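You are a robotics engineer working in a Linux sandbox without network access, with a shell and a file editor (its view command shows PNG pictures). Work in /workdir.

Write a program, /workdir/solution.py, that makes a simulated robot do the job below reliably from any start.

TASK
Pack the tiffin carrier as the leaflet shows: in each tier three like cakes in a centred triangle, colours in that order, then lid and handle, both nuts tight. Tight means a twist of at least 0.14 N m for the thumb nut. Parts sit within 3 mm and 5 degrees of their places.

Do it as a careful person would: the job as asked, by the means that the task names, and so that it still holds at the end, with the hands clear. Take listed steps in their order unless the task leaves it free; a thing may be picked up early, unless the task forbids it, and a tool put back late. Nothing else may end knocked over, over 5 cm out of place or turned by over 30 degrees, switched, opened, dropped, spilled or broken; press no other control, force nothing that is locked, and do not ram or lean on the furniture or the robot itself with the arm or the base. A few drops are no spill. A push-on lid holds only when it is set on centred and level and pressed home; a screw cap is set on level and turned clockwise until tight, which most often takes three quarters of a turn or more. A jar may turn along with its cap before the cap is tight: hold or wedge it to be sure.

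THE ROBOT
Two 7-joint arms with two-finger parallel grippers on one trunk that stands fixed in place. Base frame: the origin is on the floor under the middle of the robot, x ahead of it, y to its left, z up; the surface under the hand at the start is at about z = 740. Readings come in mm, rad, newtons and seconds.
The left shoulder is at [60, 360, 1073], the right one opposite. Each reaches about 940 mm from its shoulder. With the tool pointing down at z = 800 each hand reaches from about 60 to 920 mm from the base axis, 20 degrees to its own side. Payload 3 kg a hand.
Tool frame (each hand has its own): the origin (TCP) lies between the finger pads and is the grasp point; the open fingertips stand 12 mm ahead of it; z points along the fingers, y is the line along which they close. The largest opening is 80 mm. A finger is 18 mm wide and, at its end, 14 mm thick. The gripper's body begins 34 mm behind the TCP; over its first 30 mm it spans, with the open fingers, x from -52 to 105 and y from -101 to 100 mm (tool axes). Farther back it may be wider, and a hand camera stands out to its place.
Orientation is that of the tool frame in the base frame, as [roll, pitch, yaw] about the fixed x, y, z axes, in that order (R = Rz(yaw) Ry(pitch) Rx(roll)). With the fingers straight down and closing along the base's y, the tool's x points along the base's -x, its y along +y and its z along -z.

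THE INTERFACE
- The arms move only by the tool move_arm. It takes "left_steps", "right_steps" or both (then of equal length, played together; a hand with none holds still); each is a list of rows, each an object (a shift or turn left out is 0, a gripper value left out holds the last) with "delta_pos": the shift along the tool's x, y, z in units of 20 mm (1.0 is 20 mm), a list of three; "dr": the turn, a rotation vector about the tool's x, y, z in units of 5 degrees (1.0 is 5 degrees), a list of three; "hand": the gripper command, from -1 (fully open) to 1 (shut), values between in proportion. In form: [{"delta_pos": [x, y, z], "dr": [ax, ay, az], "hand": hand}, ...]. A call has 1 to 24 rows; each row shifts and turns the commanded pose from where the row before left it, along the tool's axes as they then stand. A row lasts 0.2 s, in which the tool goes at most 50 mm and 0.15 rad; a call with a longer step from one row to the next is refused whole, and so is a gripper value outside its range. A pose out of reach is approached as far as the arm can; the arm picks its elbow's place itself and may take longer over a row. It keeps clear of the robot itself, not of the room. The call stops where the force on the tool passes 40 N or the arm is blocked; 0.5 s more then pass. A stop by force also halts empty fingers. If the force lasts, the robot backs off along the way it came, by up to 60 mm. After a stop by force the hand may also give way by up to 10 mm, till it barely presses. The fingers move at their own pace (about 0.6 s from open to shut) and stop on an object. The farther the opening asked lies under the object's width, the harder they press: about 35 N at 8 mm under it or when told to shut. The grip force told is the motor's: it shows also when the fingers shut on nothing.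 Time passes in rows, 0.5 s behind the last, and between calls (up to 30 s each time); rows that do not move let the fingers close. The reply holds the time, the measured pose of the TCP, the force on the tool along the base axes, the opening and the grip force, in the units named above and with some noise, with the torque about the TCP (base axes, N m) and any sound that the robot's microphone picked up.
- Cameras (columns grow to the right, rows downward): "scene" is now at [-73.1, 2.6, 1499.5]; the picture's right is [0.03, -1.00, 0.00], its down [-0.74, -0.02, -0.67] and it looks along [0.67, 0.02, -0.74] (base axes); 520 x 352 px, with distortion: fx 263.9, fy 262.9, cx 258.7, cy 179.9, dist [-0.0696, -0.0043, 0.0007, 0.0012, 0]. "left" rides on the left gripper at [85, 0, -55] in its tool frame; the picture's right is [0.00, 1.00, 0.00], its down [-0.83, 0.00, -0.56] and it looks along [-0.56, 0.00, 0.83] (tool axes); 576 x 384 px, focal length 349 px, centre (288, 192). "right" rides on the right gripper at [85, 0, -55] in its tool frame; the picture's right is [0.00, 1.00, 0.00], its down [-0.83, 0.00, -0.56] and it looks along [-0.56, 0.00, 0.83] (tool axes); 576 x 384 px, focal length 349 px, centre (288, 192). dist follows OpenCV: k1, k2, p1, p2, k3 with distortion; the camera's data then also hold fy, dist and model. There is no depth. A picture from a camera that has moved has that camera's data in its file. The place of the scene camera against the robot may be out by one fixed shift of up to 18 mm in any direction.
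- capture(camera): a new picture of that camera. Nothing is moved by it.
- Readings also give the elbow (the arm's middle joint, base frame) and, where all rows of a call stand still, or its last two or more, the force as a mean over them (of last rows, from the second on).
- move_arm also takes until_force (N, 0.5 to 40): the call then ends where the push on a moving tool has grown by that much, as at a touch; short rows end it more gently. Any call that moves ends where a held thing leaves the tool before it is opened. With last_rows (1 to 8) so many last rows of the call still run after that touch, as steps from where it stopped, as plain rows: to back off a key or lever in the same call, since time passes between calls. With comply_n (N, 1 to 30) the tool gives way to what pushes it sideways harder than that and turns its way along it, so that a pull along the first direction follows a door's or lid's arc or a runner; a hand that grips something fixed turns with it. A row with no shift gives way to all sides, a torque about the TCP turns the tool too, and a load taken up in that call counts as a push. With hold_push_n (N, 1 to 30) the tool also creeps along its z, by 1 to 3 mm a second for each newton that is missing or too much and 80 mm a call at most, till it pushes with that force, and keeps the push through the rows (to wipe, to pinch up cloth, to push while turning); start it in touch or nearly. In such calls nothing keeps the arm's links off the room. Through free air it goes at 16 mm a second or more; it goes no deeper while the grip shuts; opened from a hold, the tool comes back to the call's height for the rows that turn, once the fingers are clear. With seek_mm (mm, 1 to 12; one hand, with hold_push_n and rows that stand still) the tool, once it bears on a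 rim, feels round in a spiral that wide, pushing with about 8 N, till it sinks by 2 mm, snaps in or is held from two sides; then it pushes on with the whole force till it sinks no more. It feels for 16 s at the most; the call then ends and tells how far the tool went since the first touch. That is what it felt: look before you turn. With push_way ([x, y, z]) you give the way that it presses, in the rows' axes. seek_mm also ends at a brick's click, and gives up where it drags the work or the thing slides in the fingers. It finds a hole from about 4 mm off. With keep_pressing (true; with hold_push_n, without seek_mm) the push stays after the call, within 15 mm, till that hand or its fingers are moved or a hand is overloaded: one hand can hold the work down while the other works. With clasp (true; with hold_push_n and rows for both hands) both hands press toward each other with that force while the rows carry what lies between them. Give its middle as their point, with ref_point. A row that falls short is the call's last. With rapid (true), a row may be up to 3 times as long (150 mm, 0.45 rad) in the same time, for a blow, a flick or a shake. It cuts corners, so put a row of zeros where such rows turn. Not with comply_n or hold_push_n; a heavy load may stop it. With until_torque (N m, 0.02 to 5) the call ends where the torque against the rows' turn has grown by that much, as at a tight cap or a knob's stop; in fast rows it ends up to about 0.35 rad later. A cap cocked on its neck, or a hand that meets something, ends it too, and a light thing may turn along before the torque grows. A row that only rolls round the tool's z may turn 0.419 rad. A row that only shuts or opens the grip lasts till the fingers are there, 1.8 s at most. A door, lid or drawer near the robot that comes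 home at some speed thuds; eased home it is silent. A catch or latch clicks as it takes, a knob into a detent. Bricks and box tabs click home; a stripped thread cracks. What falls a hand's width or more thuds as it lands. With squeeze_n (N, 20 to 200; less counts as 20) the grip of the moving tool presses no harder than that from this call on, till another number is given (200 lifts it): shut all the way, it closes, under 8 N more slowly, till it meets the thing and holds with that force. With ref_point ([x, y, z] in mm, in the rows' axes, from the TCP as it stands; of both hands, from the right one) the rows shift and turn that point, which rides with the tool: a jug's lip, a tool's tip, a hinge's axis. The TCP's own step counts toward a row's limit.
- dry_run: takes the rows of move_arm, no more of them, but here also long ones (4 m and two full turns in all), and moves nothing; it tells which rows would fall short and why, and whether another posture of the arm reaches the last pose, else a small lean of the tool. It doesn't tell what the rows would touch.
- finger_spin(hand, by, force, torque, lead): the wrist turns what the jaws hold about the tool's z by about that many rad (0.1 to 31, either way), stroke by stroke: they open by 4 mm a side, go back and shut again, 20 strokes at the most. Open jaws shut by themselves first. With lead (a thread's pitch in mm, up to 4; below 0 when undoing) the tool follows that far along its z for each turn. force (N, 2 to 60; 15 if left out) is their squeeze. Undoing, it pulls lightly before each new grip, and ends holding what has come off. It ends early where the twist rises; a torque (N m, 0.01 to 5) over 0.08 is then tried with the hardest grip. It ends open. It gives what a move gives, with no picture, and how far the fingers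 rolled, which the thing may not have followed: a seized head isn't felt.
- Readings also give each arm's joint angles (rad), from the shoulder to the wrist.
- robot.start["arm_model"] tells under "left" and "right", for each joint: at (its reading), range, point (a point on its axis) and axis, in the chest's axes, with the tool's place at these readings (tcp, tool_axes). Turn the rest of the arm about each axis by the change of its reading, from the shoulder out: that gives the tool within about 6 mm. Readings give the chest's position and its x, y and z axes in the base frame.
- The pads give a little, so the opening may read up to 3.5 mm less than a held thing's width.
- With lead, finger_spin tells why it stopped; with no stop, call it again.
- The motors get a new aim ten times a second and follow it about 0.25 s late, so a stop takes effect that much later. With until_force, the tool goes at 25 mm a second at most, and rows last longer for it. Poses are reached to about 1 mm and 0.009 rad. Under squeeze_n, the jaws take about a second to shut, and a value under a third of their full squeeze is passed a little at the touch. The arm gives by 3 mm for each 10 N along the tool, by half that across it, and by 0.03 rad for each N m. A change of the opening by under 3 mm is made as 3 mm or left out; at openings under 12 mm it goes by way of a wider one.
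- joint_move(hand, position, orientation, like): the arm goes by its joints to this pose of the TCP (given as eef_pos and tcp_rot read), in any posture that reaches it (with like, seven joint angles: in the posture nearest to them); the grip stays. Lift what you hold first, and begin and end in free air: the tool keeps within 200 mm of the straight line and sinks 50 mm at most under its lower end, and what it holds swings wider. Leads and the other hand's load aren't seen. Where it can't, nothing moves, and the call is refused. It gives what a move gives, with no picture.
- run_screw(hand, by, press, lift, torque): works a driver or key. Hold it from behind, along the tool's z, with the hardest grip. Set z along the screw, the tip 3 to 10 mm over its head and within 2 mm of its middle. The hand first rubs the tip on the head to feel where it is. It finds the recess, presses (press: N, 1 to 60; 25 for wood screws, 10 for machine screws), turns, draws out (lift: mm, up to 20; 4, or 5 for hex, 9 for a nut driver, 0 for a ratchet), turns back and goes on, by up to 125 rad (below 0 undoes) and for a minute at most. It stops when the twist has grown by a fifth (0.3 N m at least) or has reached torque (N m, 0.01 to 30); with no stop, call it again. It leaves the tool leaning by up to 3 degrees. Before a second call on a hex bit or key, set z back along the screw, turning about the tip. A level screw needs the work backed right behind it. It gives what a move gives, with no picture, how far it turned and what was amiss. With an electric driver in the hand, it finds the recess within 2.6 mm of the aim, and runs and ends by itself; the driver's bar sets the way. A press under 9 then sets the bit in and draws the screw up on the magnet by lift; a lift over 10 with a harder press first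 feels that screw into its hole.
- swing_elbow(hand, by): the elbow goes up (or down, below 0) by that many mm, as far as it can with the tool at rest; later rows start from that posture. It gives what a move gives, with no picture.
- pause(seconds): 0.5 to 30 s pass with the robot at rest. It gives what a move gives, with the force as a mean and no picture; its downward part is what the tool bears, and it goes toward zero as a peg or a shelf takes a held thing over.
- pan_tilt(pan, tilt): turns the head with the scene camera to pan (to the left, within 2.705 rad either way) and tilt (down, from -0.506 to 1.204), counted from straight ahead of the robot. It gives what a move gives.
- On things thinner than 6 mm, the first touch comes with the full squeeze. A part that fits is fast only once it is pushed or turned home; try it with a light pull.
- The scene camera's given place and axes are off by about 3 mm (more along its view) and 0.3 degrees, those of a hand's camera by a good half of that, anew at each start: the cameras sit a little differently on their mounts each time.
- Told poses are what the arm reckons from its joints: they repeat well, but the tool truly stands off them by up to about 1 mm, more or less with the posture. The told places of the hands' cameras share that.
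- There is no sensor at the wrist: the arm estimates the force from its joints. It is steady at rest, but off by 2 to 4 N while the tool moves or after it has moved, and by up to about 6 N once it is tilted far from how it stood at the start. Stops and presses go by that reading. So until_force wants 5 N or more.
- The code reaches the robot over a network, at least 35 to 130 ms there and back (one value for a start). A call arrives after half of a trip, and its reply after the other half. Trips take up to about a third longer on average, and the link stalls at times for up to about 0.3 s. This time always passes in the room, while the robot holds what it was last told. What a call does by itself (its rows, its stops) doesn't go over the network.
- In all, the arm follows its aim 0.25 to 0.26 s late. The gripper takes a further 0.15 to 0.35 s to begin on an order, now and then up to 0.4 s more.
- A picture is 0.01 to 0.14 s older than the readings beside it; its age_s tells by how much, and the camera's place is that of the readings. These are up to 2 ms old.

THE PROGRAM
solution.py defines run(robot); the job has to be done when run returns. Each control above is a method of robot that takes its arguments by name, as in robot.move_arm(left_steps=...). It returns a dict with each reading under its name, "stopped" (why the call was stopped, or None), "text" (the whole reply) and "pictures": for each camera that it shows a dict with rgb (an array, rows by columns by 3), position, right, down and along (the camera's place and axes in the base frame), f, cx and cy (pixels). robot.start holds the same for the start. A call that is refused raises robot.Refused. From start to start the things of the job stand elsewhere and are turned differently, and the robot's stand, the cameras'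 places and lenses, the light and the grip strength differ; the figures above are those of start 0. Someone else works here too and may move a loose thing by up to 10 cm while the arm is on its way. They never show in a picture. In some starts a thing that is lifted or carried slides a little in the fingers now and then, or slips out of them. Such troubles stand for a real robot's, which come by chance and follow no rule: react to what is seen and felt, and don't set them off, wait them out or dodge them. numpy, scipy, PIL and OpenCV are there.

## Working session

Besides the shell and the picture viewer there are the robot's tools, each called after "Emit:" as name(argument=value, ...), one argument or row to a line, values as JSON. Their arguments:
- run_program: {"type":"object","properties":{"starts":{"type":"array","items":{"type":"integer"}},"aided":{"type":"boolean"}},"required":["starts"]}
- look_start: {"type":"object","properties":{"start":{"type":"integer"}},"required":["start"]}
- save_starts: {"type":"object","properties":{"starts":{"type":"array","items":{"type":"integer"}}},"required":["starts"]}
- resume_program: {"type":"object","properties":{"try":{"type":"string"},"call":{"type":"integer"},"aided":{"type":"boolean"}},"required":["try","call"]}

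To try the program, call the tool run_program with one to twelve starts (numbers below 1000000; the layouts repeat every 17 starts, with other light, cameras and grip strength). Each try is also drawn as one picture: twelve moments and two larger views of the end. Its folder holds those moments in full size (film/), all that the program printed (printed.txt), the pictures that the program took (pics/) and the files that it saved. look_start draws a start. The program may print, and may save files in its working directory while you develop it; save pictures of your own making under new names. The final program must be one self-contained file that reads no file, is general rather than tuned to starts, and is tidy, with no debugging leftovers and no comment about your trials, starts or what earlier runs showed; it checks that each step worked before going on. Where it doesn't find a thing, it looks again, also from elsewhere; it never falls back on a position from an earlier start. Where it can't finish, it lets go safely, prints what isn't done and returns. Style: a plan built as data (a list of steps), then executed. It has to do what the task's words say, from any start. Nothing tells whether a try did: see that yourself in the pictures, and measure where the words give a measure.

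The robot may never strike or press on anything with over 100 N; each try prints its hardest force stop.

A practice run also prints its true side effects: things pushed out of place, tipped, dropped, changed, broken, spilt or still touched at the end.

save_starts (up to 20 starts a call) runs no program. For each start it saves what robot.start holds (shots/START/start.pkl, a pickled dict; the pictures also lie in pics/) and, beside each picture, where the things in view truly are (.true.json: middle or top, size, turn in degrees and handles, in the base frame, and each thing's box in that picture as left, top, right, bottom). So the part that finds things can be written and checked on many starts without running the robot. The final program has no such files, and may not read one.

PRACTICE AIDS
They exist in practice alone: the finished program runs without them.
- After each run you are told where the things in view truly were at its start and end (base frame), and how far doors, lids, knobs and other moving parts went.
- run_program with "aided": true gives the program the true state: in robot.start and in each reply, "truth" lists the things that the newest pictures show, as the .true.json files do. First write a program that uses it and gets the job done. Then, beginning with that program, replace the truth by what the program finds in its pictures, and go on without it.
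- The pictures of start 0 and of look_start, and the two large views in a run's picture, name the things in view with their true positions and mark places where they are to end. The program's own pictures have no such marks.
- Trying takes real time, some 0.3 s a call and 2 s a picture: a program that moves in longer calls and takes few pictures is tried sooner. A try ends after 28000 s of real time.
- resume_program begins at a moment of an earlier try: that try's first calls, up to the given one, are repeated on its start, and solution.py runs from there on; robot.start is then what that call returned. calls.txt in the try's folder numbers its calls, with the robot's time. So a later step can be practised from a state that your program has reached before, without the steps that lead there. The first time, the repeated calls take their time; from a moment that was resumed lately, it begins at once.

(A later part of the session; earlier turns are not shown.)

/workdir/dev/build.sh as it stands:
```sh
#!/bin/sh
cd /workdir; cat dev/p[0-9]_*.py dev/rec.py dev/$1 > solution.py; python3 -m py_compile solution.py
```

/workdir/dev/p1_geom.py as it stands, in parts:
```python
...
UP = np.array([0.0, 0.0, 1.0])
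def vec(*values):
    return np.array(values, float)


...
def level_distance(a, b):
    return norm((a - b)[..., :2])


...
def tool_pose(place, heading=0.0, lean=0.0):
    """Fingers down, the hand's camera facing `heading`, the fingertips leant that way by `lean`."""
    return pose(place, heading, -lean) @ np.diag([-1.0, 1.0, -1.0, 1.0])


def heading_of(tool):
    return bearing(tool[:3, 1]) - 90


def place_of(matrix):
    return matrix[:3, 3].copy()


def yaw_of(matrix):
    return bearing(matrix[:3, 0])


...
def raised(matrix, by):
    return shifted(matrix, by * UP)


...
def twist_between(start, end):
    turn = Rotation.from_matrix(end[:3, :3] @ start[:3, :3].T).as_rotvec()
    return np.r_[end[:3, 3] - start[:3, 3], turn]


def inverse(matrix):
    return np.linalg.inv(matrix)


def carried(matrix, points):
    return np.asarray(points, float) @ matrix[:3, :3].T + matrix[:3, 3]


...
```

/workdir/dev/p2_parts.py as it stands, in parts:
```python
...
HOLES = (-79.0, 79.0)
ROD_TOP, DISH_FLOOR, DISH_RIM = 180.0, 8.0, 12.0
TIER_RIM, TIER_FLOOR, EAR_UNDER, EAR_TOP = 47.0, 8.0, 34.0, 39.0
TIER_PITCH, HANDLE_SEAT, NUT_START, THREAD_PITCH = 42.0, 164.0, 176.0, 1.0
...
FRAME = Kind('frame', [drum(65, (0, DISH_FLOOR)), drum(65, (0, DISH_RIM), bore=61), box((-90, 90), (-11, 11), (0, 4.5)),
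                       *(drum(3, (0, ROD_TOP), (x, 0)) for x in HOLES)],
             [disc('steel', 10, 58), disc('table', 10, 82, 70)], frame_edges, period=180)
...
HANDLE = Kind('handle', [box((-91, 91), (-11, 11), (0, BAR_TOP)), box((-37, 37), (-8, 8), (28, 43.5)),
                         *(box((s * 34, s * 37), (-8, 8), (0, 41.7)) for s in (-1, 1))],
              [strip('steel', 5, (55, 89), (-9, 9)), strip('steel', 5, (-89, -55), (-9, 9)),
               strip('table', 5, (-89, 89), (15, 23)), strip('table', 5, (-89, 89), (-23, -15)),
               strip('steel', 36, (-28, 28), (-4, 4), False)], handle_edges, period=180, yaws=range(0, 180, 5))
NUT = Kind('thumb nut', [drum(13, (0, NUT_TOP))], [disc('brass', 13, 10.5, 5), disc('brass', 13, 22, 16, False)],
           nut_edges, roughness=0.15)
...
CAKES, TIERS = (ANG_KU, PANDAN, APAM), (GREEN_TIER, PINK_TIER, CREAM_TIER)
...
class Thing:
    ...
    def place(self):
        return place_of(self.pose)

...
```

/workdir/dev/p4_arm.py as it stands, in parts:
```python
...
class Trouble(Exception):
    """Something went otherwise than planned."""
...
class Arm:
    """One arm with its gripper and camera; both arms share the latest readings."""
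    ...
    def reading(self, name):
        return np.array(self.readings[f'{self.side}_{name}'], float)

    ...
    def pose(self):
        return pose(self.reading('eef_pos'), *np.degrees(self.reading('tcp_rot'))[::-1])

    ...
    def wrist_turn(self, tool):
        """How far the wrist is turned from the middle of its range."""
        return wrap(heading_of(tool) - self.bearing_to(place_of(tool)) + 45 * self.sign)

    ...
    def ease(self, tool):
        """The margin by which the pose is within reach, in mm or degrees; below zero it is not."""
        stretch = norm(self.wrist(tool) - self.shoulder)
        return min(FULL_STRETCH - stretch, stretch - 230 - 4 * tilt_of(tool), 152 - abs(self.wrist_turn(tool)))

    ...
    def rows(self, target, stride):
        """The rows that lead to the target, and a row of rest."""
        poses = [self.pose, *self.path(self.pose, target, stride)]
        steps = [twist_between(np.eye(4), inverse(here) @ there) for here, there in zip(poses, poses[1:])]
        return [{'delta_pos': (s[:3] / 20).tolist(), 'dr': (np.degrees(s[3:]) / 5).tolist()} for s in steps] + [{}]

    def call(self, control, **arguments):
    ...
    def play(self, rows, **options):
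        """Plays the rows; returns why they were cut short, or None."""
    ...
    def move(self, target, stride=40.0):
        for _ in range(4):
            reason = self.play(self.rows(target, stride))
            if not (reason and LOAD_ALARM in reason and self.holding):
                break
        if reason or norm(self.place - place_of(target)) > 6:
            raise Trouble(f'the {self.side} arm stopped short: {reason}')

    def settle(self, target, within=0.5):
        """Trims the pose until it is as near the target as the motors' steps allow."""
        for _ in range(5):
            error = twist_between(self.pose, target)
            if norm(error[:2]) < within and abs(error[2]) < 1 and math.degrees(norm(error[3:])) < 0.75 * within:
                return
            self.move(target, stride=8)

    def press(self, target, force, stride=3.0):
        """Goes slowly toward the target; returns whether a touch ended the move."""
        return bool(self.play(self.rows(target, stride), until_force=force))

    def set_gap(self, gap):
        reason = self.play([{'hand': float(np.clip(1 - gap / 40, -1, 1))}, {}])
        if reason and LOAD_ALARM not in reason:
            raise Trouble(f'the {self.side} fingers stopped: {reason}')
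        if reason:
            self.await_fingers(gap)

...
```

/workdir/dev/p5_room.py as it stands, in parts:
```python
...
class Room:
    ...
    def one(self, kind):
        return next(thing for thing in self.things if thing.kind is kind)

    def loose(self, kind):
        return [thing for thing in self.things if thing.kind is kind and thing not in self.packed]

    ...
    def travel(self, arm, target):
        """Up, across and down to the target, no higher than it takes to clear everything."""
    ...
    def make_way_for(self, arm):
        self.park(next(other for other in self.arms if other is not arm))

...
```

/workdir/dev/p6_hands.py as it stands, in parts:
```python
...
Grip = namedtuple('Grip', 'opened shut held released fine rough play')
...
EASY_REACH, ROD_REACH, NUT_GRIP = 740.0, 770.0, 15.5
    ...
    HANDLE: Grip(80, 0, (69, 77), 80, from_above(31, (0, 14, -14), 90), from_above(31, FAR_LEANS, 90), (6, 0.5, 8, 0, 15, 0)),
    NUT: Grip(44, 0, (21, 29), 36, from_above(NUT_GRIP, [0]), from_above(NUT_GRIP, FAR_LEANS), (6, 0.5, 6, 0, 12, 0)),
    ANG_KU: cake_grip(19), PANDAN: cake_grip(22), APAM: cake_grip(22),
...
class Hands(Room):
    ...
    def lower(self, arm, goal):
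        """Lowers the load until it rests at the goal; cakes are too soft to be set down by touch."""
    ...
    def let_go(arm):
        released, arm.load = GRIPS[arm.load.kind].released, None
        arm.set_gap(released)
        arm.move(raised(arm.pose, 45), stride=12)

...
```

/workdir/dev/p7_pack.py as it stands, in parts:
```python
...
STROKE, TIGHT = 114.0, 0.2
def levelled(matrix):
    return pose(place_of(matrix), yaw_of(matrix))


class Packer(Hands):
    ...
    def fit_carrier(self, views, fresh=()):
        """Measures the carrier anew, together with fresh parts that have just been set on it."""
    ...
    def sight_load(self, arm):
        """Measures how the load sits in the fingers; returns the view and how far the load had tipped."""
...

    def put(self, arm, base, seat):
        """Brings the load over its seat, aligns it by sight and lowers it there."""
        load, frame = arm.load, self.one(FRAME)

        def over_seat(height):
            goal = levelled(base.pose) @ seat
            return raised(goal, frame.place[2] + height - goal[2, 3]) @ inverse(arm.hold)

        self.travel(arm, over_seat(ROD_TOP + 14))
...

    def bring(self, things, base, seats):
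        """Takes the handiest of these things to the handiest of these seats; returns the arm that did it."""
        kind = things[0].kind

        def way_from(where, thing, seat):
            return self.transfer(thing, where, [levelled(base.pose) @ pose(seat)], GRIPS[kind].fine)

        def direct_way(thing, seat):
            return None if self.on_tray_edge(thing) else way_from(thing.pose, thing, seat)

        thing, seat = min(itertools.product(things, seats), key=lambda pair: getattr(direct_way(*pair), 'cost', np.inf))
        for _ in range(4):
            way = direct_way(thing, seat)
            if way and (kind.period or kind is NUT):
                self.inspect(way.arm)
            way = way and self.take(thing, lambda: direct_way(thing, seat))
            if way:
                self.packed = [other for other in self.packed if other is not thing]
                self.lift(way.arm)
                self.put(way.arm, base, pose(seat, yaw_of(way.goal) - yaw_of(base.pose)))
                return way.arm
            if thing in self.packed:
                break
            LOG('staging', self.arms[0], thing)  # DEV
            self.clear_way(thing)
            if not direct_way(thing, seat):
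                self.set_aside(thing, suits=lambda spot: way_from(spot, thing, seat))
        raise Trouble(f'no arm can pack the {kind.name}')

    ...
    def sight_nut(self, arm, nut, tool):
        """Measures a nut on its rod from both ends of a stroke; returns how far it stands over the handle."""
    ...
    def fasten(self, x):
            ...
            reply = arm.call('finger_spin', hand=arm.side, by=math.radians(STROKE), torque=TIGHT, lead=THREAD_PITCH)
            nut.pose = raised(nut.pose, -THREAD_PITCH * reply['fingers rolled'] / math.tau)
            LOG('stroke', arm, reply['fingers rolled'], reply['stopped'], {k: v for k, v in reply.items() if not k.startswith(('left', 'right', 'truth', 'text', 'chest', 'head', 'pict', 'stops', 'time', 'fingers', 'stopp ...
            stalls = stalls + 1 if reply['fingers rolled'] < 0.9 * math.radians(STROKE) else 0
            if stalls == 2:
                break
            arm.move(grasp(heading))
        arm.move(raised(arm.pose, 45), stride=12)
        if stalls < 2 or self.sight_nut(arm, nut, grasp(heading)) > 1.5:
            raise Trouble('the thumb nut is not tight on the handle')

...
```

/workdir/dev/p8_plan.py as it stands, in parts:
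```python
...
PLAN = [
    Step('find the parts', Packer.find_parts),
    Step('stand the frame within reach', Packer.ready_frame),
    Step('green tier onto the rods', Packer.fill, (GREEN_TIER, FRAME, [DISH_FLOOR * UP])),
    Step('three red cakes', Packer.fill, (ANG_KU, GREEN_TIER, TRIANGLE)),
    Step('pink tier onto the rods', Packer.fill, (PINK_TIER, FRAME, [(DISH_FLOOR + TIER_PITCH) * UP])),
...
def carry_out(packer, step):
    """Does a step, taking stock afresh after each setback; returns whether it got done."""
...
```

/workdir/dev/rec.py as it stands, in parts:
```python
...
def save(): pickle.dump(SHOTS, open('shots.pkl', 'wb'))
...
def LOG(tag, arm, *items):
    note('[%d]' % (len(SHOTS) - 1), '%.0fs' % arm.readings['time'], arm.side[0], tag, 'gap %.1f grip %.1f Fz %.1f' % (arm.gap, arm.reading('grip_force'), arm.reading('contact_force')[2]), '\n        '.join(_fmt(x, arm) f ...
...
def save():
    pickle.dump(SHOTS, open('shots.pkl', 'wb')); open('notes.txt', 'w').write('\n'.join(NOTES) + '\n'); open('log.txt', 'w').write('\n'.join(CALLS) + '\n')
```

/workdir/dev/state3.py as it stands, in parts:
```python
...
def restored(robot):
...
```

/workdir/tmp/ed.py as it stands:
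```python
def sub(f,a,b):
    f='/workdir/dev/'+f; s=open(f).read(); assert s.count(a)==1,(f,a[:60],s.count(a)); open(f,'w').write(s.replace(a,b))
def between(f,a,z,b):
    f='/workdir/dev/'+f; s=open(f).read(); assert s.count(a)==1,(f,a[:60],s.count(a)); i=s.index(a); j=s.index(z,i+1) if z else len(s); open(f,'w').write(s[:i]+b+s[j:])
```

```bash
cd /workdir; ls; ls -d tries/* 2>/dev/null | tail -5; for d in $(ls -d */03[789]_* */040_* 2>/dev/null); do echo == $d; cut -c1-260 $d/printed.txt | head -12; done
```

```text
__pycache__
dev
pics
runs
shots
solution.py
start0
tmp
== runs/037_start3
(1.5, 0) [ 0.76 -0.38 -0.94] [-0.55 -1.16 -4.83] 17 {'stopped': None, 'the left tool went since the first touch': [-1.8, -1.3, -0.8]} [('ame', [609.0, 73.0, 830.0], -92.0, 0), ('nut', [612.0, 152.0, 923.0], -175.0, 0)]
(0, -1.5) [-0.47 -1.87 -0.15] [ 6.98  2.4  -4.45] 17 {'stopped': None, 'the left tool went since the first touch': [7.0, 4.0, -4.2]} [('ame', [603.0, 77.0, 830.0], -98.0, 0), ('nut', [614.0, 156.0, 923.0], -179.0, 0)]
(-1.8, 1.8) [-2.23  1.67 -3.29] went on
0 1.1 {'stopped': 'the grip shut on nothing', 'heard': 'thud, thud, thud, thud', 'fingers rolled': 1.1, 'strokes': 2} [('ame', [597.0, 76.0, 830.0], -92.0, 0)]
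0.1 ['None', '2.007', '2'] [('ame', [597.0, 76.0, 830.0], -92.0, 0)]
0.15 ['None', '2.007', '2'] [('ame', [597.0, 76.0, 830.0], -92.0, 0)]
0.2 ['None', '2.007', '2'] [('ame', [597.0, 76.0, 830.0], -92.0, 0)]
0.25 ['None', '2.007', '2'] [('ame', [597.0, 76.0, 830.0], -92.0, 0)]
0.3 ['None', '2.007', '2'] [('ame', [597.0, 77.0, 830.0], -93.0, 0)]
0.4 ['None', '2.007', '2'] [('ame', [596.0, 76.0, 830.0], -92.0, 0)]
0.5 ['None', '2.007', '2'] [('ame', [596.0, 76.0, 830.0], -92.0, 0)]
0.7 ['None', '2.007', '2'] [('ame', [596.0, 76.0, 830.0], -92.0, 0)]
== runs/038_start3
(1.0, 0) [ 0.27 -0.11 -3.75] [ 0.84 -0.44 -5.55] [ 0.46 -0.43 -4.35] tip 0.5 [-0.23  0.76 14.43] 4 None [('ame', [617.0, 73.0, 830.0], -89.0, 0), ('nut', [615.0, 152.0, 923.0], 156.0, 0)]
TROUBLE the carrier is not where it was
== runs/039_start3
handle: the handle cannot be made out in the hand
(1.6, 0) [ 1.27 -0.24 -0.12] [ 2.13  0.53 -4.42] [ 0.3   0.03 -4.17] tip 0.2 [ 1.55  0.65 14.45] 4 None [('ame', [616.0, 74.0, 830.0], -89.0, 0), ('nut', [614.0, 153.0, 923.0], 178.0, 0)]
TROUBLE the carrier is not where it was
== runs/040_start3
(1.6, 0) [ 0.86  0.19 -1.34] [ 1.89  0.22 -4.24] [ 0.65 -0.13 -4.12] tip 0.4 [ 1.69  0.77 14.43] 3 None [('ame', [617.0, 73.0, 830.0], -89.0, 0), ('nut', [616.0, 152.0, 923.0], -163.0, 0)]
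TROUBLE the left arm stopped short: None
```

```bash
cd /workdir; cat > tmp/e.py <<'EOF'
exec(open('/workdir/tmp/ed.py').read())
between('p7_pack.py', "    def put(self, arm, base, seat):", "    def bring(self", '''    def thread(self, arm, over_seat):
        """Gets the load's holes over the tips of the rods, taking aim anew after each miss."""
        load = arm.load
        meeting = ROD_TOP - (EAR_UNDER if load.kind in TIERS else 0)

        def sunk():
            return arm.place[2] < over_seat(meeting - 2)[2, 3]

        for _ in range(6):
            arm.settle(over_seat(meeting + 7), within=0.45)
            LOG('aligned', arm, twist_between(arm.pose, over_seat(meeting + 7)) * [1, 1, 1, 57, 57, 57])  # DEV
            caught = arm.press(over_seat(meeting - 7), 6 if load.kind is NUT else 8, stride=2)
            view, tipped = self.sight_load(arm)
            LOG('engaged', arm, caught, load)  # DEV
            if load.kind is NUT:
                self.fit_carrier([view])
                centred = tipped < 2.5 and level_distance(arm.place, place_of(over_seat(meeting))) < 3
                if centred and not sunk():
                    # A turn under a light push lets the nut find the thread, which then holds it.
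                    turned = arm.pose @ pose(yaw=math.copysign(40, arm.wrist_turn(arm.pose)))
                    arm.play(arm.rows(turned, stride=16) + [{}], hold_push_n=6)
                    LOG('twisted', arm, load)  # DEV
                if centred and sunk():
                    return
            elif tipped < 2.5 and not caught:
                return
            arm.move(over_seat(meeting + 14), stride=8)
            self.fit_carrier([self.sight_load(arm)[0]])
        raise Trouble(f'the {load.kind.name} does not go onto the rods')

    def put(self, arm, base, seat):
        """Brings the load over its seat, aligns it by sight and lowers it there."""
        load, frame = arm.load, self.one(FRAME)

        def over_seat(height):
            goal = levelled(base.pose) @ seat
            return raised(goal, frame.place[2] + height - goal[2, 3]) @ inverse(arm.hold)

        self.travel(arm, over_seat(ROD_TOP + 16))
        self.fit_carrier([self.sight_load(arm)[0]])
        if load.kind.period or load.kind is NUT:
            self.thread(arm, over_seat)
        else:
            arm.settle(over_seat(ROD_TOP + 4), within=0.8)
            arm.move(over_seat(base.place[2] - frame.place[2] + TIER_RIM + 12), stride=15)
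            self.fit_carrier([self.sight_load(arm)[0]])
        if load.kind is not NUT:
            self.lower(arm, levelled(base.pose) @ seat)
        LOG('seated', arm, carried(inverse(base.pose), load.place))  # DEV
        self.let_go(arm)
        load.pose = levelled(base.pose) @ pose(place_of(seat))
        self.packed.append(load)

''')
sub('p6_hands.py', "NUT: Grip(44, 0, (21, 29), 36,", "NUT: Grip(44, 0, (21, 29), 33,")
sub('p7_pack.py', "grasp(heading)) > 1.5:", "grasp(heading)) > 2.5:")
EOF
python3 tmp/e.py
cat > dev/e6_body.py <<'EOF'
def extra(r): return {k: v for k, v in r.items() if not k.startswith(('left', 'right', 'truth', 'text', 'chest', 'head', 'pict', 'stops', 'time'))}
def nt(robot, arm):
    T = robot.capture(camera=arm.side)['truth']
    return [(t['name'][-3:], t['centre'], t['yaw'], t['tilt']) for t in T if ('nut' in t['name'] or 'frame' in t['name']) and t['foot_top_z'][1] > 800]
def run(robot):
    H = restored(robot); frame = H.one(FRAME); handle = H.one(HANDLE)
    try:
        H.packed.remove(handle); handle.pose = pose((624, 477, 740), -43)
        carry_out(H, PLAN[-3])
        x = max(HOLES, key=lambda x: carried(frame.pose, (x, 0, 0))[1])
        arm = H.bring(H.loose(NUT), frame, [vec(x, 0, NUT_START)]); nut = H.packed[-1]
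        def grasp(heading): return tool_pose(nut.place + NUT_GRIP * UP, heading + STROKE / 2)
        arm, heading = max(itertools.product(H.arms, (yaw_of(frame.pose), yaw_of(frame.pose) + 180)),
                           key=lambda way: min(way[0].ease(grasp(way[1] - turn)) for turn in (0, STROKE / 2, STROKE)))
        H.make_way_for(arm); arm.set_gap(44); print(H.sight_nut(arm, nut, grasp(heading)), nt(robot, arm))
        arm.settle(raised(grasp(heading), 15), within=0.8); arm.press(grasp(heading), 8); arm.settle(grasp(heading))
        turned = 0
        for k in range(26):
            r = arm.call('finger_spin', hand=arm.side, by=2.0, torque=0.06, lead=1.0); turned += r['fingers rolled']
            nut.pose = raised(nut.pose, -r['fingers rolled'] / math.tau)
            if r['stopped']: break
            arm.move(grasp(heading))
        print(k, turned, extra(r), nt(robot, arm))
        for q in (0.1, 0.14, 0.2, 0.2, 0.25, 0.3, 0.4, 0.5, 0.7, 1.0):
            arm.move(grasp(heading))
            r = arm.call('finger_spin', hand=arm.side, by=2.0, torque=q, lead=1.0)
            print(q, [str(v)[:60] for v in extra(r).values()], nt(robot, arm))
    except Trouble as e:
        print('TROUBLE', e)
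    finally:
        save()
EOF
cat dev/state3.py dev/e6_body.py > dev/e6.py; sh dev/build.sh e6.py
```

```text
(no output)
```

Emit:
resume_program(
  try="032_start3",
  call=714,
  aided=true,
)

```text
start 3: the program ran to its end; ended at 1703 s after 122 calls; force stops 0; side effects: none; picture: runs/041_start3/film.png
truly, at the start (base frame, mm): tiffin frame middle [761.0, 92.0, 830.0], turned -88.0 degrees; tiffin tier middle [811.0, 326.0, 763.0], turned 4.0 degrees; ang ku cake middle [525.0, -186.0, 751.0], turned -134.0 degrees; ang ku cake middle [540.0, -92.0, 754.0], turned 90.0 degrees; ang ku cake middle [609.0, -64.0, 757.0], turned 110.0 degrees; tiffin tier middle [850.0, -154.0, 763.0], turned -7.0 degrees; pandan cup cake middle [809.0, -271.0, 751.0], turned 151.0 degrees; pandan cup cake middle [872.0, 22.0, 751.0], turned -144.0 degrees; pandan cup cake middle [603.0, -175.0, 757.0], turned -107.0 degrees; tiffin tier middle [788.0, 557.0, 763.0], turned -101.0 degrees; apam cake middle [601.0, -343.0, 759.0], turned 25.0 degrees; apam cake middle [547.0, 71.0, 753.0], turned -128.0 degrees; apam cake middle [757.0, -377.0, 753.0], turned -94.0 degrees; tiffin lid middle [600.0, 304.0, 755.0], turned -79.0 degrees; tiffin handle middle [616.0, 95.0, 762.0], turned -88.0 degrees; thumb nut middle [898.0, 168.0, 747.0], turned 61.0 degrees
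truly, at the end (base frame, mm): tiffin frame middle [615.0, 74.0, 830.0], turned -89.0 degrees; tiffin tier middle [615.0, 74.0, 771.0], turned -89.0 degrees; tiffin tier middle [615.0, 75.0, 813.0], turned 90.0 degrees; tiffin tier middle [616.0, 75.0, 855.0], turned -90.0 degrees; tiffin lid middle [617.0, 75.0, 889.0], turned -78.0 degrees; tiffin handle middle [615.0, 73.0, 926.0], turned -89.0 degrees; thumb nut middle [615.0, 153.0, 917.0], turned 141.0 degrees; thumb nut middle [746.0, -315.0, 747.0], turned -139.0 degrees; kuih board middle [625.0, -185.0, 743.0], turned -90.0 degrees; leaflet middle [1058.0, 168.0, 873.0], turned -87.0 degrees
7.399511321396403 [('ame', [616.0, 73.0, 830.0], -89.0, 0), ('nut', [615.0, 152.0, 923.0], 142.0, 0)]
10 21.519000000000005 {'stopped': 'the twist at the wrist rose to the torque asked for', 'fingers rolled': 1.449, 'strokes': 3} [('ame', [616.0, 74.0, 830.0], -89.0, 0), ('nut', [615.0, 153.0, 920.0], 64.0, 0)]
0.1 ['None', '2.007', '2'] [('ame', [616.0, 74.0, 830.0], -89.0, 0), ('nut', [615.0, 153.0, 919.0], -50.0, 0)]
0.14 ['None', '2.007', '2'] [('ame', [616.0, 74.0, 830.0], -89.0, 0), ('nut', [615.0, 153.0, 919.0], -165.0, 0)]
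0.2 ['None', '2.007', '2'] [('ame', [616.0, 74.0, 830.0], -89.0, 0), ('nut', [614.0, 153.0, 919.0], 80.0, 0)]
0.2 ['None', '2.007', '2'] [('ame', [616.0, 74.0, 830.0], -89.0, 0), ('nut', [615.0, 153.0, 918.0], -37.0, 0)]
0.25 ['None', '2.007', '2'] [('ame', [615.0, 74.0, 830.0], -89.0, 0), ('nut', [614.0, 153.0, 918.0], -148.0, 0)]
0.3 ['None', '2.007', '2'] [('ame', [615.0, 74.0, 830.0], -89.0, 0), ('nut', [615.0, 153.0, 918.0], 105.0, 0)]
0.4 ['None', '2.007', '2'] [('ame', [615.0, 74.0, 830.0], -89.0, 0), ('nut', [614.0, 153.0, 917.0], -3.0, 0)]
0.5 ['None', '2.007', '2'] [('ame', [615.0, 74.0, 830.0], -89.0, 0), ('nut', [614.0, 153.0, 917.0], -111.0, 0)]
0.7 ['None', '2.007', '3'] [('ame', [615.0, 74.0, 830.0], -89.0, 0), ('nut', [615.0, 153.0, 917.0], 141.0, 0)]
1.0 ['None', '2.007', '2'] [('ame', [615.0, 74.0, 830.0], -89.0, 0), ('nut', [615.0, 153.0, 917.0], 141.0, 0)]
```

```bash
cd /workdir; tail -22 runs/041_start3/calls.txt | cut -c1-150; tail -25 runs/041_start3/notes.txt | cut -c1-200; tail -8 runs/041_start3/log.txt | cut -c1-250
```

```text
815 1608.4 s capture
816 1612.4 s move_arm
817 1620.5 s finger_spin
818 1620.7 s capture
819 1624.7 s move_arm
820 1632.8 s finger_spin
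821 1632.9 s capture
822 1636.9 s move_arm
823 1645.1 s finger_spin
824 1645.2 s capture
825 1649.2 s move_arm
826 1657.3 s finger_spin
827 1657.5 s capture
828 1661.5 s move_arm
829 1669.6 s finger_spin
830 1669.8 s capture
831 1673.9 s move_arm
832 1690.6 s finger_spin
833 1690.7 s capture
834 1695.0 s move_arm
835 1703.1 s finger_spin
836 1703.2 s capture
[7] 1352s l fill gap 80.0 grip 0.0 Fz -1.5 handle
        [[-0.2, -0.5, 163.4]]
        0
[9] 1359s l carrier gap 80.0 grip 0.0 Fz -0.2 frame [615.48  73.55 740.11] yaw -89.0  tilt 0.2 sup 0.90/170
        lid [617.27  74.64 873.81] yaw -88.8  tilt 0.2 sup 0.89/250
[11] 1371s l under gap 44.0 grip 0.0 Fz -0.6 thumb nut [640.68 600.79 739.98] yaw -0.0 in hand [ 1.32  0.08 65.52] tilt 0.0 sup 1.00/100
        thumb nut [640.78 601.   739.97] yaw -0.0 in hand [ 1.29  0.32 65.53] tilt 0.0 sup 1.00/76
[11] 1379s l taken gap 25.9 grip 24.0 Fz -2.0 thumb nut [640.74 600.9  740.  ] yaw -0.0 in hand [-0.05 -0.37 15.4 ] tilt 0.0 sup 1.00/100
        0.86
[12] 1386s l sight gap 25.9 grip 24.0 Fz -2.0 thumb nut [612.56 153.08 936.9 ] yaw -68.8 in hand [-0.05 -0.37 15.4 ] tilt 0.2 sup 1.00/100
        thumb nut [613.09 152.94 936.89] yaw -68.8 in hand [-0.2   0.16 15.41] tilt 0.2 sup 0.91/61
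        thumb nut [613.12 147.91 933.96] yaw -68.8 in hand [-5.22  0.1  18.36] tilt 3.2 sup 0.94/63
[12] 1386s l carrier gap 25.9 grip 24.0 Fz -2.0 frame [615.72  73.24 739.97] yaw -89.1  tilt 0.2 sup 0.87/140
        lid [617.66  74.12 874.09] yaw -88.8 in hand [-78.84   3.5   78.51] tilt 0.2 sup 0.95/78
[12] 1390s l aligned gap 25.9 grip 23.9 Fz -2.8 [-0.11  0.27 -0.02  0.07  0.17 -0.24]
[13] 1392s l sight gap 25.9 grip 23.2 Fz -0.3 thumb nut [614.38 152.54 915.59] yaw -68.8 in hand [-0.2   0.16 15.41] tilt 0.2 sup 1.00/100
        thumb nut [614.31 152.48 915.59] yaw -68.8 in hand [-0.26  0.09 15.41] tilt 0.0 sup 0.93/63
        thumb nut [614.38 148.49 913.27] yaw -68.8 in hand [-4.24  0.09 17.75] tilt 2.6 sup 0.93/63
[13] 1392s l engaged gap 25.9 grip 23.2 Fz -0.3 True
        thumb nut [614.31 152.48 915.59] yaw -68.8 in hand [-0.26  0.09 15.41] tilt 0.0 sup 1.00/100
[13] 1392s l carrier gap 25.9 grip 23.2 Fz -0.3 frame [615.59  73.25 740.02] yaw -88.9  tilt 0.2 sup 0.82/102
        lid [617.36  74.01 873.83] yaw -88.8 in hand [-78.6    1.87  57.48] tilt 0.2 sup 0.84/59
[13] 1392s l seated gap 25.9 grip 23.2 Fz -0.3 [-78.99  -0.31 175.68]
[15] 1403s l nut gap 43.8 grip 0.0 Fz -2.4 thumb nut [614.29 152.71 915.92] yaw -88.9 in hand [ 0.16  0.52 60.78] tilt 0.2 sup 0.97/147
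        handle [615.21  73.72 903.52] yaw -88.7 in hand [-42.43 -65.97  73.45] tilt 0.1 sup 0.94/315
[15] 1649.2 l move_arm n17   -> [614.  152.4 928. ] h -31.9 t 0.2 F [ 2.1  1.  -2. ] M [ 0.07  0.2  -0.01] gap 40.2 grip 0.1  <left joints allow a turn about the tool's z of: [4.014, -2.269]> <stops so far: 1, the hardest at 40 N>
[15] 1657.3 l finger_spin n0  {'hand': 'left', 'by': 2.0, 'torque': 0.4, 'lead': 1.0} -> [614.4 152.6 927.9] h -146.5 t 0.0 F [ 2.1  1.6 -1.7] M [-0.16  0.06 -0.12] gap 40.2 grip 0.1  <stops so far: 1, the hardest at 40 N> <fingers rolled: 2.007> <st
[15] 1661.5 l move_arm n17   -> [613.9 152.7 927.7] h -32.0 t 0.4 F [ 0.   2.1 -0.1] M [-0.15 -0.01 -0.03] gap 40.2 grip 0.0  <left joints allow a turn about the tool's z of: [4.014, -2.269]> <stops so far: 1, the hardest at 40 N>
[15] 1669.6 l finger_spin n0  {'hand': 'left', 'by': 2.0, 'torque': 0.5, 'lead': 1.0} -> [614.6 152.8 927.3] h -146.5 t 0.0 F [ 0.5  1.9 -0.7] M [-0.11 -0.04  0.04] gap 40.2 grip 0.1  <stops so far: 1, the hardest at 40 N> <fingers rolled: 2.007> <st
[15] 1673.9 l move_arm n17   -> [614.6 152.6 927.2] h -32.1 t 0.3 F [ 1.7  1.9 -2.8] M [-0.11  0.04 -0.02] gap 40.2 grip 0.2  <left joints allow a turn about the tool's z of: [4.014, -2.269]> <stops so far: 1, the hardest at 40 N>
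[15] 1690.6 l finger_spin n0  {'hand': 'left', 'by': 2.0, 'torque': 0.7, 'lead': 1.0} -> [614.2 152.7 926.9] h -156.8 t 0.1 F [ 2.3  0.2 -0.6] M [0.12 0.28 0.04] gap 39.7 grip 0.0  <stops so far: 1, the hardest at 40 N> <fingers rolled: 2.007> <strok
[15] 1695.0 l move_arm n18   -> [614.3 152.7 927.9] h -31.7 t 0.3 F [ 1.9  1.4 -1.1] M [-0.17 -0.01  0.07] gap 39.7 grip 0.0  <left joints allow a turn about the tool's z of: [4.014, -2.269]> <stops so far: 1, the hardest at 40 N>
[15] 1703.1 l finger_spin n0  {'hand': 'left', 'by': 2.0, 'torque': 1.0, 'lead': 1.0} -> [613.8 152.3 928.6] h -146.4 t 0.1 F [ 2.   1.1 -2.3] M [ 0.06  0.13 -0.08] gap 40.2 grip 0.0  <stops so far: 1, the hardest at 40 N> <fingers rolled: 2.007> <st
```

```bash
cd /workdir; cat > dev/e7.py <<'EOF'
def nt(robot, arm):
    T = robot.capture(camera=arm.side)['truth']
    return [(t['yaw']) for t in T if ('nut' in t['name'] or 'frame' in t['name']) and t['foot_top_z'][1] > 800]
def run(robot):
    R = dict(robot.start); R['pictures'] = {c: robot.capture(camera=c)['pictures'][c] for c in ('left', 'right')}
    arm = Arm(robot, 'left', R)
    print([ {k: v for k, v in t.items() if k != 'box'} for t in robot.capture(camera='left')['truth'] if 'nut' in t['name']][:1])
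    start = arm.pose
    arm.set_gap(0); print(arm.gap, arm.reading('grip_force'), arm.reading('moment'))
    for k in range(22):
        n = 4 if k < 3 else 1
        r = arm.call('move_arm', left_steps=[{'dr': [0, 0, 1.2], 'delta_pos': [0, 0, 0]}] * n + [{}] * 3)
        print(round(heading_of(arm.pose)), arm.reading('moment')[2], nt(robot, arm), r.get('heard', ''), r['stopped'] or '', end=' | ')
    save()
EOF
sh dev/build.sh e7.py
```

```text
(no output)
```

Emit:
resume_program(
  try="041_start3",
  call=831,
  aided=true,
)

```text
start 3: the program ran to its end; ended at 1713 s after 48 calls; force stops 0; side effects: tingkat nut0 is still touched; picture: runs/042_start3/film.png
truly, at the start (base frame, mm): tiffin frame middle [761.0, 92.0, 830.0], turned -88.0 degrees; tiffin tier middle [811.0, 326.0, 763.0], turned 4.0 degrees; ang ku cake middle [525.0, -186.0, 751.0], turned -134.0 degrees; ang ku cake middle [540.0, -92.0, 754.0], turned 90.0 degrees; ang ku cake middle [609.0, -64.0, 757.0], turned 110.0 degrees; tiffin tier middle [850.0, -154.0, 763.0], turned -7.0 degrees; pandan cup cake middle [809.0, -271.0, 751.0], turned 151.0 degrees; pandan cup cake middle [872.0, 22.0, 751.0], turned -144.0 degrees; pandan cup cake middle [603.0, -175.0, 757.0], turned -107.0 degrees; tiffin tier middle [788.0, 557.0, 763.0], turned -101.0 degrees; apam cake middle [601.0, -343.0, 759.0], turned 25.0 degrees; apam cake middle [547.0, 71.0, 753.0], turned -128.0 degrees; apam cake middle [757.0, -377.0, 753.0], turned -94.0 degrees; tiffin lid middle [600.0, 304.0, 755.0], turned -79.0 degrees; tiffin handle middle [616.0, 95.0, 762.0], turned -88.0 degrees; thumb nut middle [898.0, 168.0, 747.0], turned 61.0 degrees
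truly, at the end (base frame, mm): tiffin frame middle [615.0, 74.0, 830.0], turned -90.0 degrees; tiffin tier middle [615.0, 74.0, 771.0], turned -90.0 degrees; tiffin tier middle [615.0, 75.0, 813.0], turned 89.0 degrees; tiffin tier middle [616.0, 75.0, 855.0], turned -90.0 degrees; tiffin lid middle [617.0, 75.0, 889.0], turned -79.0 degrees; tiffin handle middle [615.0, 75.0, 926.0], turned -89.0 degrees; thumb nut middle [615.0, 153.0, 917.0], turned 140.0 degrees; thumb nut middle [746.0, -315.0, 747.0], turned -139.0 degrees; kuih board middle [625.0, -185.0, 743.0], turned -90.0 degrees; leaflet middle [1058.0, 168.0, 873.0], turned -87.0 degrees
[{'name': 'thumb nut', 'centre': [614.0, 153.0, 917.0], 'size': [27.0, 25.0, 14.0], 'yaw': -111.0, 'tilt': 0, 'foot_top_z': [910.0, 924.0]}]
25.4 24.2 [-0.16  0.04 -0.06]
-56 0.14 [-89.0, -129.0]   | -80 -0.17 [-89.0, -153.0]   | -104 0.09 [-89.0, -177.0]   | -110 -0.06 [-89.0, 177.0]   | -116 0.07 [-89.0, 171.0]   | -122 0.02 [-89.0, 165.0]   | -128 0.2 [-89.0, 160.0]   | -134 0.11 [-90.0, 154.0]   | -139 0.09 [-90.0, 149.0]   | -146 0.12 [-90.0, 143.0]   | -151 0.37 [-90.0, 140.0]   | -158 0.01 [-90.0, 140.0]   | -164 0.15 [-90.0, 140.0]   | -170 0.04 [-90.0, 140.0]   | -176 0.1 [-90.0, 140.0]   | -182 0.07 [-90.0, 140.0]   | -188 0.28 [-90.0, 140.0]   | -194 0.2 [-90.0, 140.0]   | -200 0.09 [-90.0, 140.0]   | -206 0.07 [-90.0, 140.0]   | -212 -0.06 [-90.0, 140.0]   | -218 0.08 [-90.0, 140.0]   |
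```

```bash
cd /workdir; cat > dev/e7.py <<'EOF'
def nt(robot, arm):
    T = robot.capture(camera=arm.side)['truth']
    return [(t['yaw']) for t in T if ('nut' in t['name'] or 'frame' in t['name']) and t['foot_top_z'][1] > 800]
def extra(r): return [str(v)[:50] for k, v in r.items() if not k.startswith(('left', 'right', 'truth', 'text', 'chest', 'head', 'pict', 'stops', 'time'))]
def run(robot):
    R = dict(robot.start); R['pictures'] = {c: robot.capture(camera=c)['pictures'][c] for c in ('left', 'right')}
    arm = Arm(robot, 'left', R)
    start = arm.pose
    for q, f in ((0.15, 15), (0.15, 15), (0.2, 15), (0.25, 15), (0.3, 15), (0.4, 15), (0.2, 60), (0.3, 60), (0.4, 60)):
        r = arm.call('finger_spin', hand='left', by=2.0, torque=q, force=f, lead=1.0)
        print(q, f, extra(r), nt(robot, arm))
        arm.move(start)
    for q in (0.15, 0.2, 0.25, 0.3, 0.35, 0.4, 0.5):
        arm.set_gap(0)
        r = arm.call('move_arm', left_steps=[{'dr': [0, 0, 0.6]}] * 16, until_torque=q)
        print(q, round(heading_of(arm.pose)), arm.reading('moment')[2], nt(robot, arm), r.get('heard', ''), (r['stopped'] or '')[:90])
        arm.set_gap(36); arm.move(start)
    save()
EOF
sh dev/build.sh e7.py
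```

```text
(no output)
```

Emit:
resume_program(
  try="041_start3",
  call=831,
  aided=true,
)

```text
start 3: the program ran to its end; ended at 1859 s after 64 calls; force stops 0; side effects: none; picture: runs/043_start3/film.png
truly, at the start (base frame, mm): tiffin frame middle [761.0, 92.0, 830.0], turned -88.0 degrees; tiffin tier middle [811.0, 326.0, 763.0], turned 4.0 degrees; ang ku cake middle [525.0, -186.0, 751.0], turned -134.0 degrees; ang ku cake middle [540.0, -92.0, 754.0], turned 90.0 degrees; ang ku cake middle [609.0, -64.0, 757.0], turned 110.0 degrees; tiffin tier middle [850.0, -154.0, 763.0], turned -7.0 degrees; pandan cup cake middle [809.0, -271.0, 751.0], turned 151.0 degrees; pandan cup cake middle [872.0, 22.0, 751.0], turned -144.0 degrees; pandan cup cake middle [603.0, -175.0, 757.0], turned -107.0 degrees; tiffin tier middle [788.0, 557.0, 763.0], turned -101.0 degrees; apam cake middle [601.0, -343.0, 759.0], turned 25.0 degrees; apam cake middle [547.0, 71.0, 753.0], turned -128.0 degrees; apam cake middle [757.0, -377.0, 753.0], turned -94.0 degrees; tiffin lid middle [600.0, 304.0, 755.0], turned -79.0 degrees; tiffin handle middle [616.0, 95.0, 762.0], turned -88.0 degrees; thumb nut middle [898.0, 168.0, 747.0], turned 61.0 degrees
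truly, at the end (base frame, mm): tiffin frame middle [614.0, 73.0, 830.0], turned -91.0 degrees; tiffin tier middle [613.0, 74.0, 771.0], turned -91.0 degrees; tiffin tier middle [613.0, 74.0, 813.0], turned 88.0 degrees; tiffin tier middle [615.0, 73.0, 855.0], turned -91.0 degrees; tiffin lid middle [614.0, 72.0, 889.0], turned -78.0 degrees; tiffin handle middle [613.0, 72.0, 926.0], turned -91.0 degrees; thumb nut middle [615.0, 152.0, 917.0], turned 139.0 degrees; thumb nut middle [746.0, -315.0, 747.0], turned -139.0 degrees; kuih board middle [625.0, -185.0, 743.0], turned -90.0 degrees; leaflet middle [1058.0, 168.0, 873.0], turned -87.0 degrees
0.15 15 ['the twist at the wrist rose to the torque asked fo', '1.414', '3'] [-89.0, 154.0]
0.15 15 ['the twist at the wrist rose to the torque asked fo', '0.035', '2'] [-89.0, 145.0]
0.2 15 ['the twist at the wrist rose to the torque asked fo', '0.035', '2'] [-89.0, 142.0]
0.25 15 ['None', '2.007', '3'] [-89.0, 141.0]
0.3 15 ['None', '2.007', '2'] [-90.0, 141.0]
0.4 15 ['None', '2.007', '2'] [-90.0, 141.0]
0.2 60 ['the twist at the wrist rose to the torque asked fo', '0.035', '2'] [-90.0, 140.0]
0.3 60 ['the twist at the wrist rose to the torque asked fo', '0.646', '2'] [-91.0, 140.0]
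0.4 60 ['None', '2.007', '2'] [-91.0, 140.0]
0.15 -42 0.1 [-91.0, 140.0]  stopped in row 5 (left hand): the torque grew by the amount asked; the commanded pose is n
0.2 -41 -0.26 [-91.0, 140.0]  stopped in row 5 (left hand): the torque grew by the amount asked; the commanded pose is n
0.25 -39 0.12 [-91.0, 140.0]  stopped in row 3 (left hand): the torque grew by the amount asked; the commanded pose is n
0.3 -39 -0.05 [-91.0, 141.0]  stopped in row 4 (left hand): the torque grew by the amount asked; the commanded pose is n
0.35 -41 0.03 [-91.0, 140.0]  stopped in row 5 (left hand): the torque grew by the amount asked; the commanded pose is n
0.4 -48 -0.07 [-91.0, 139.0]  stopped in row 6 (left hand): the torque grew by the amount asked; the commanded pose is n
0.5 -79 0.03 [-91.0, 139.0]  stopped in row 16 (left hand): the torque grew by the amount asked; the commanded pose is
```

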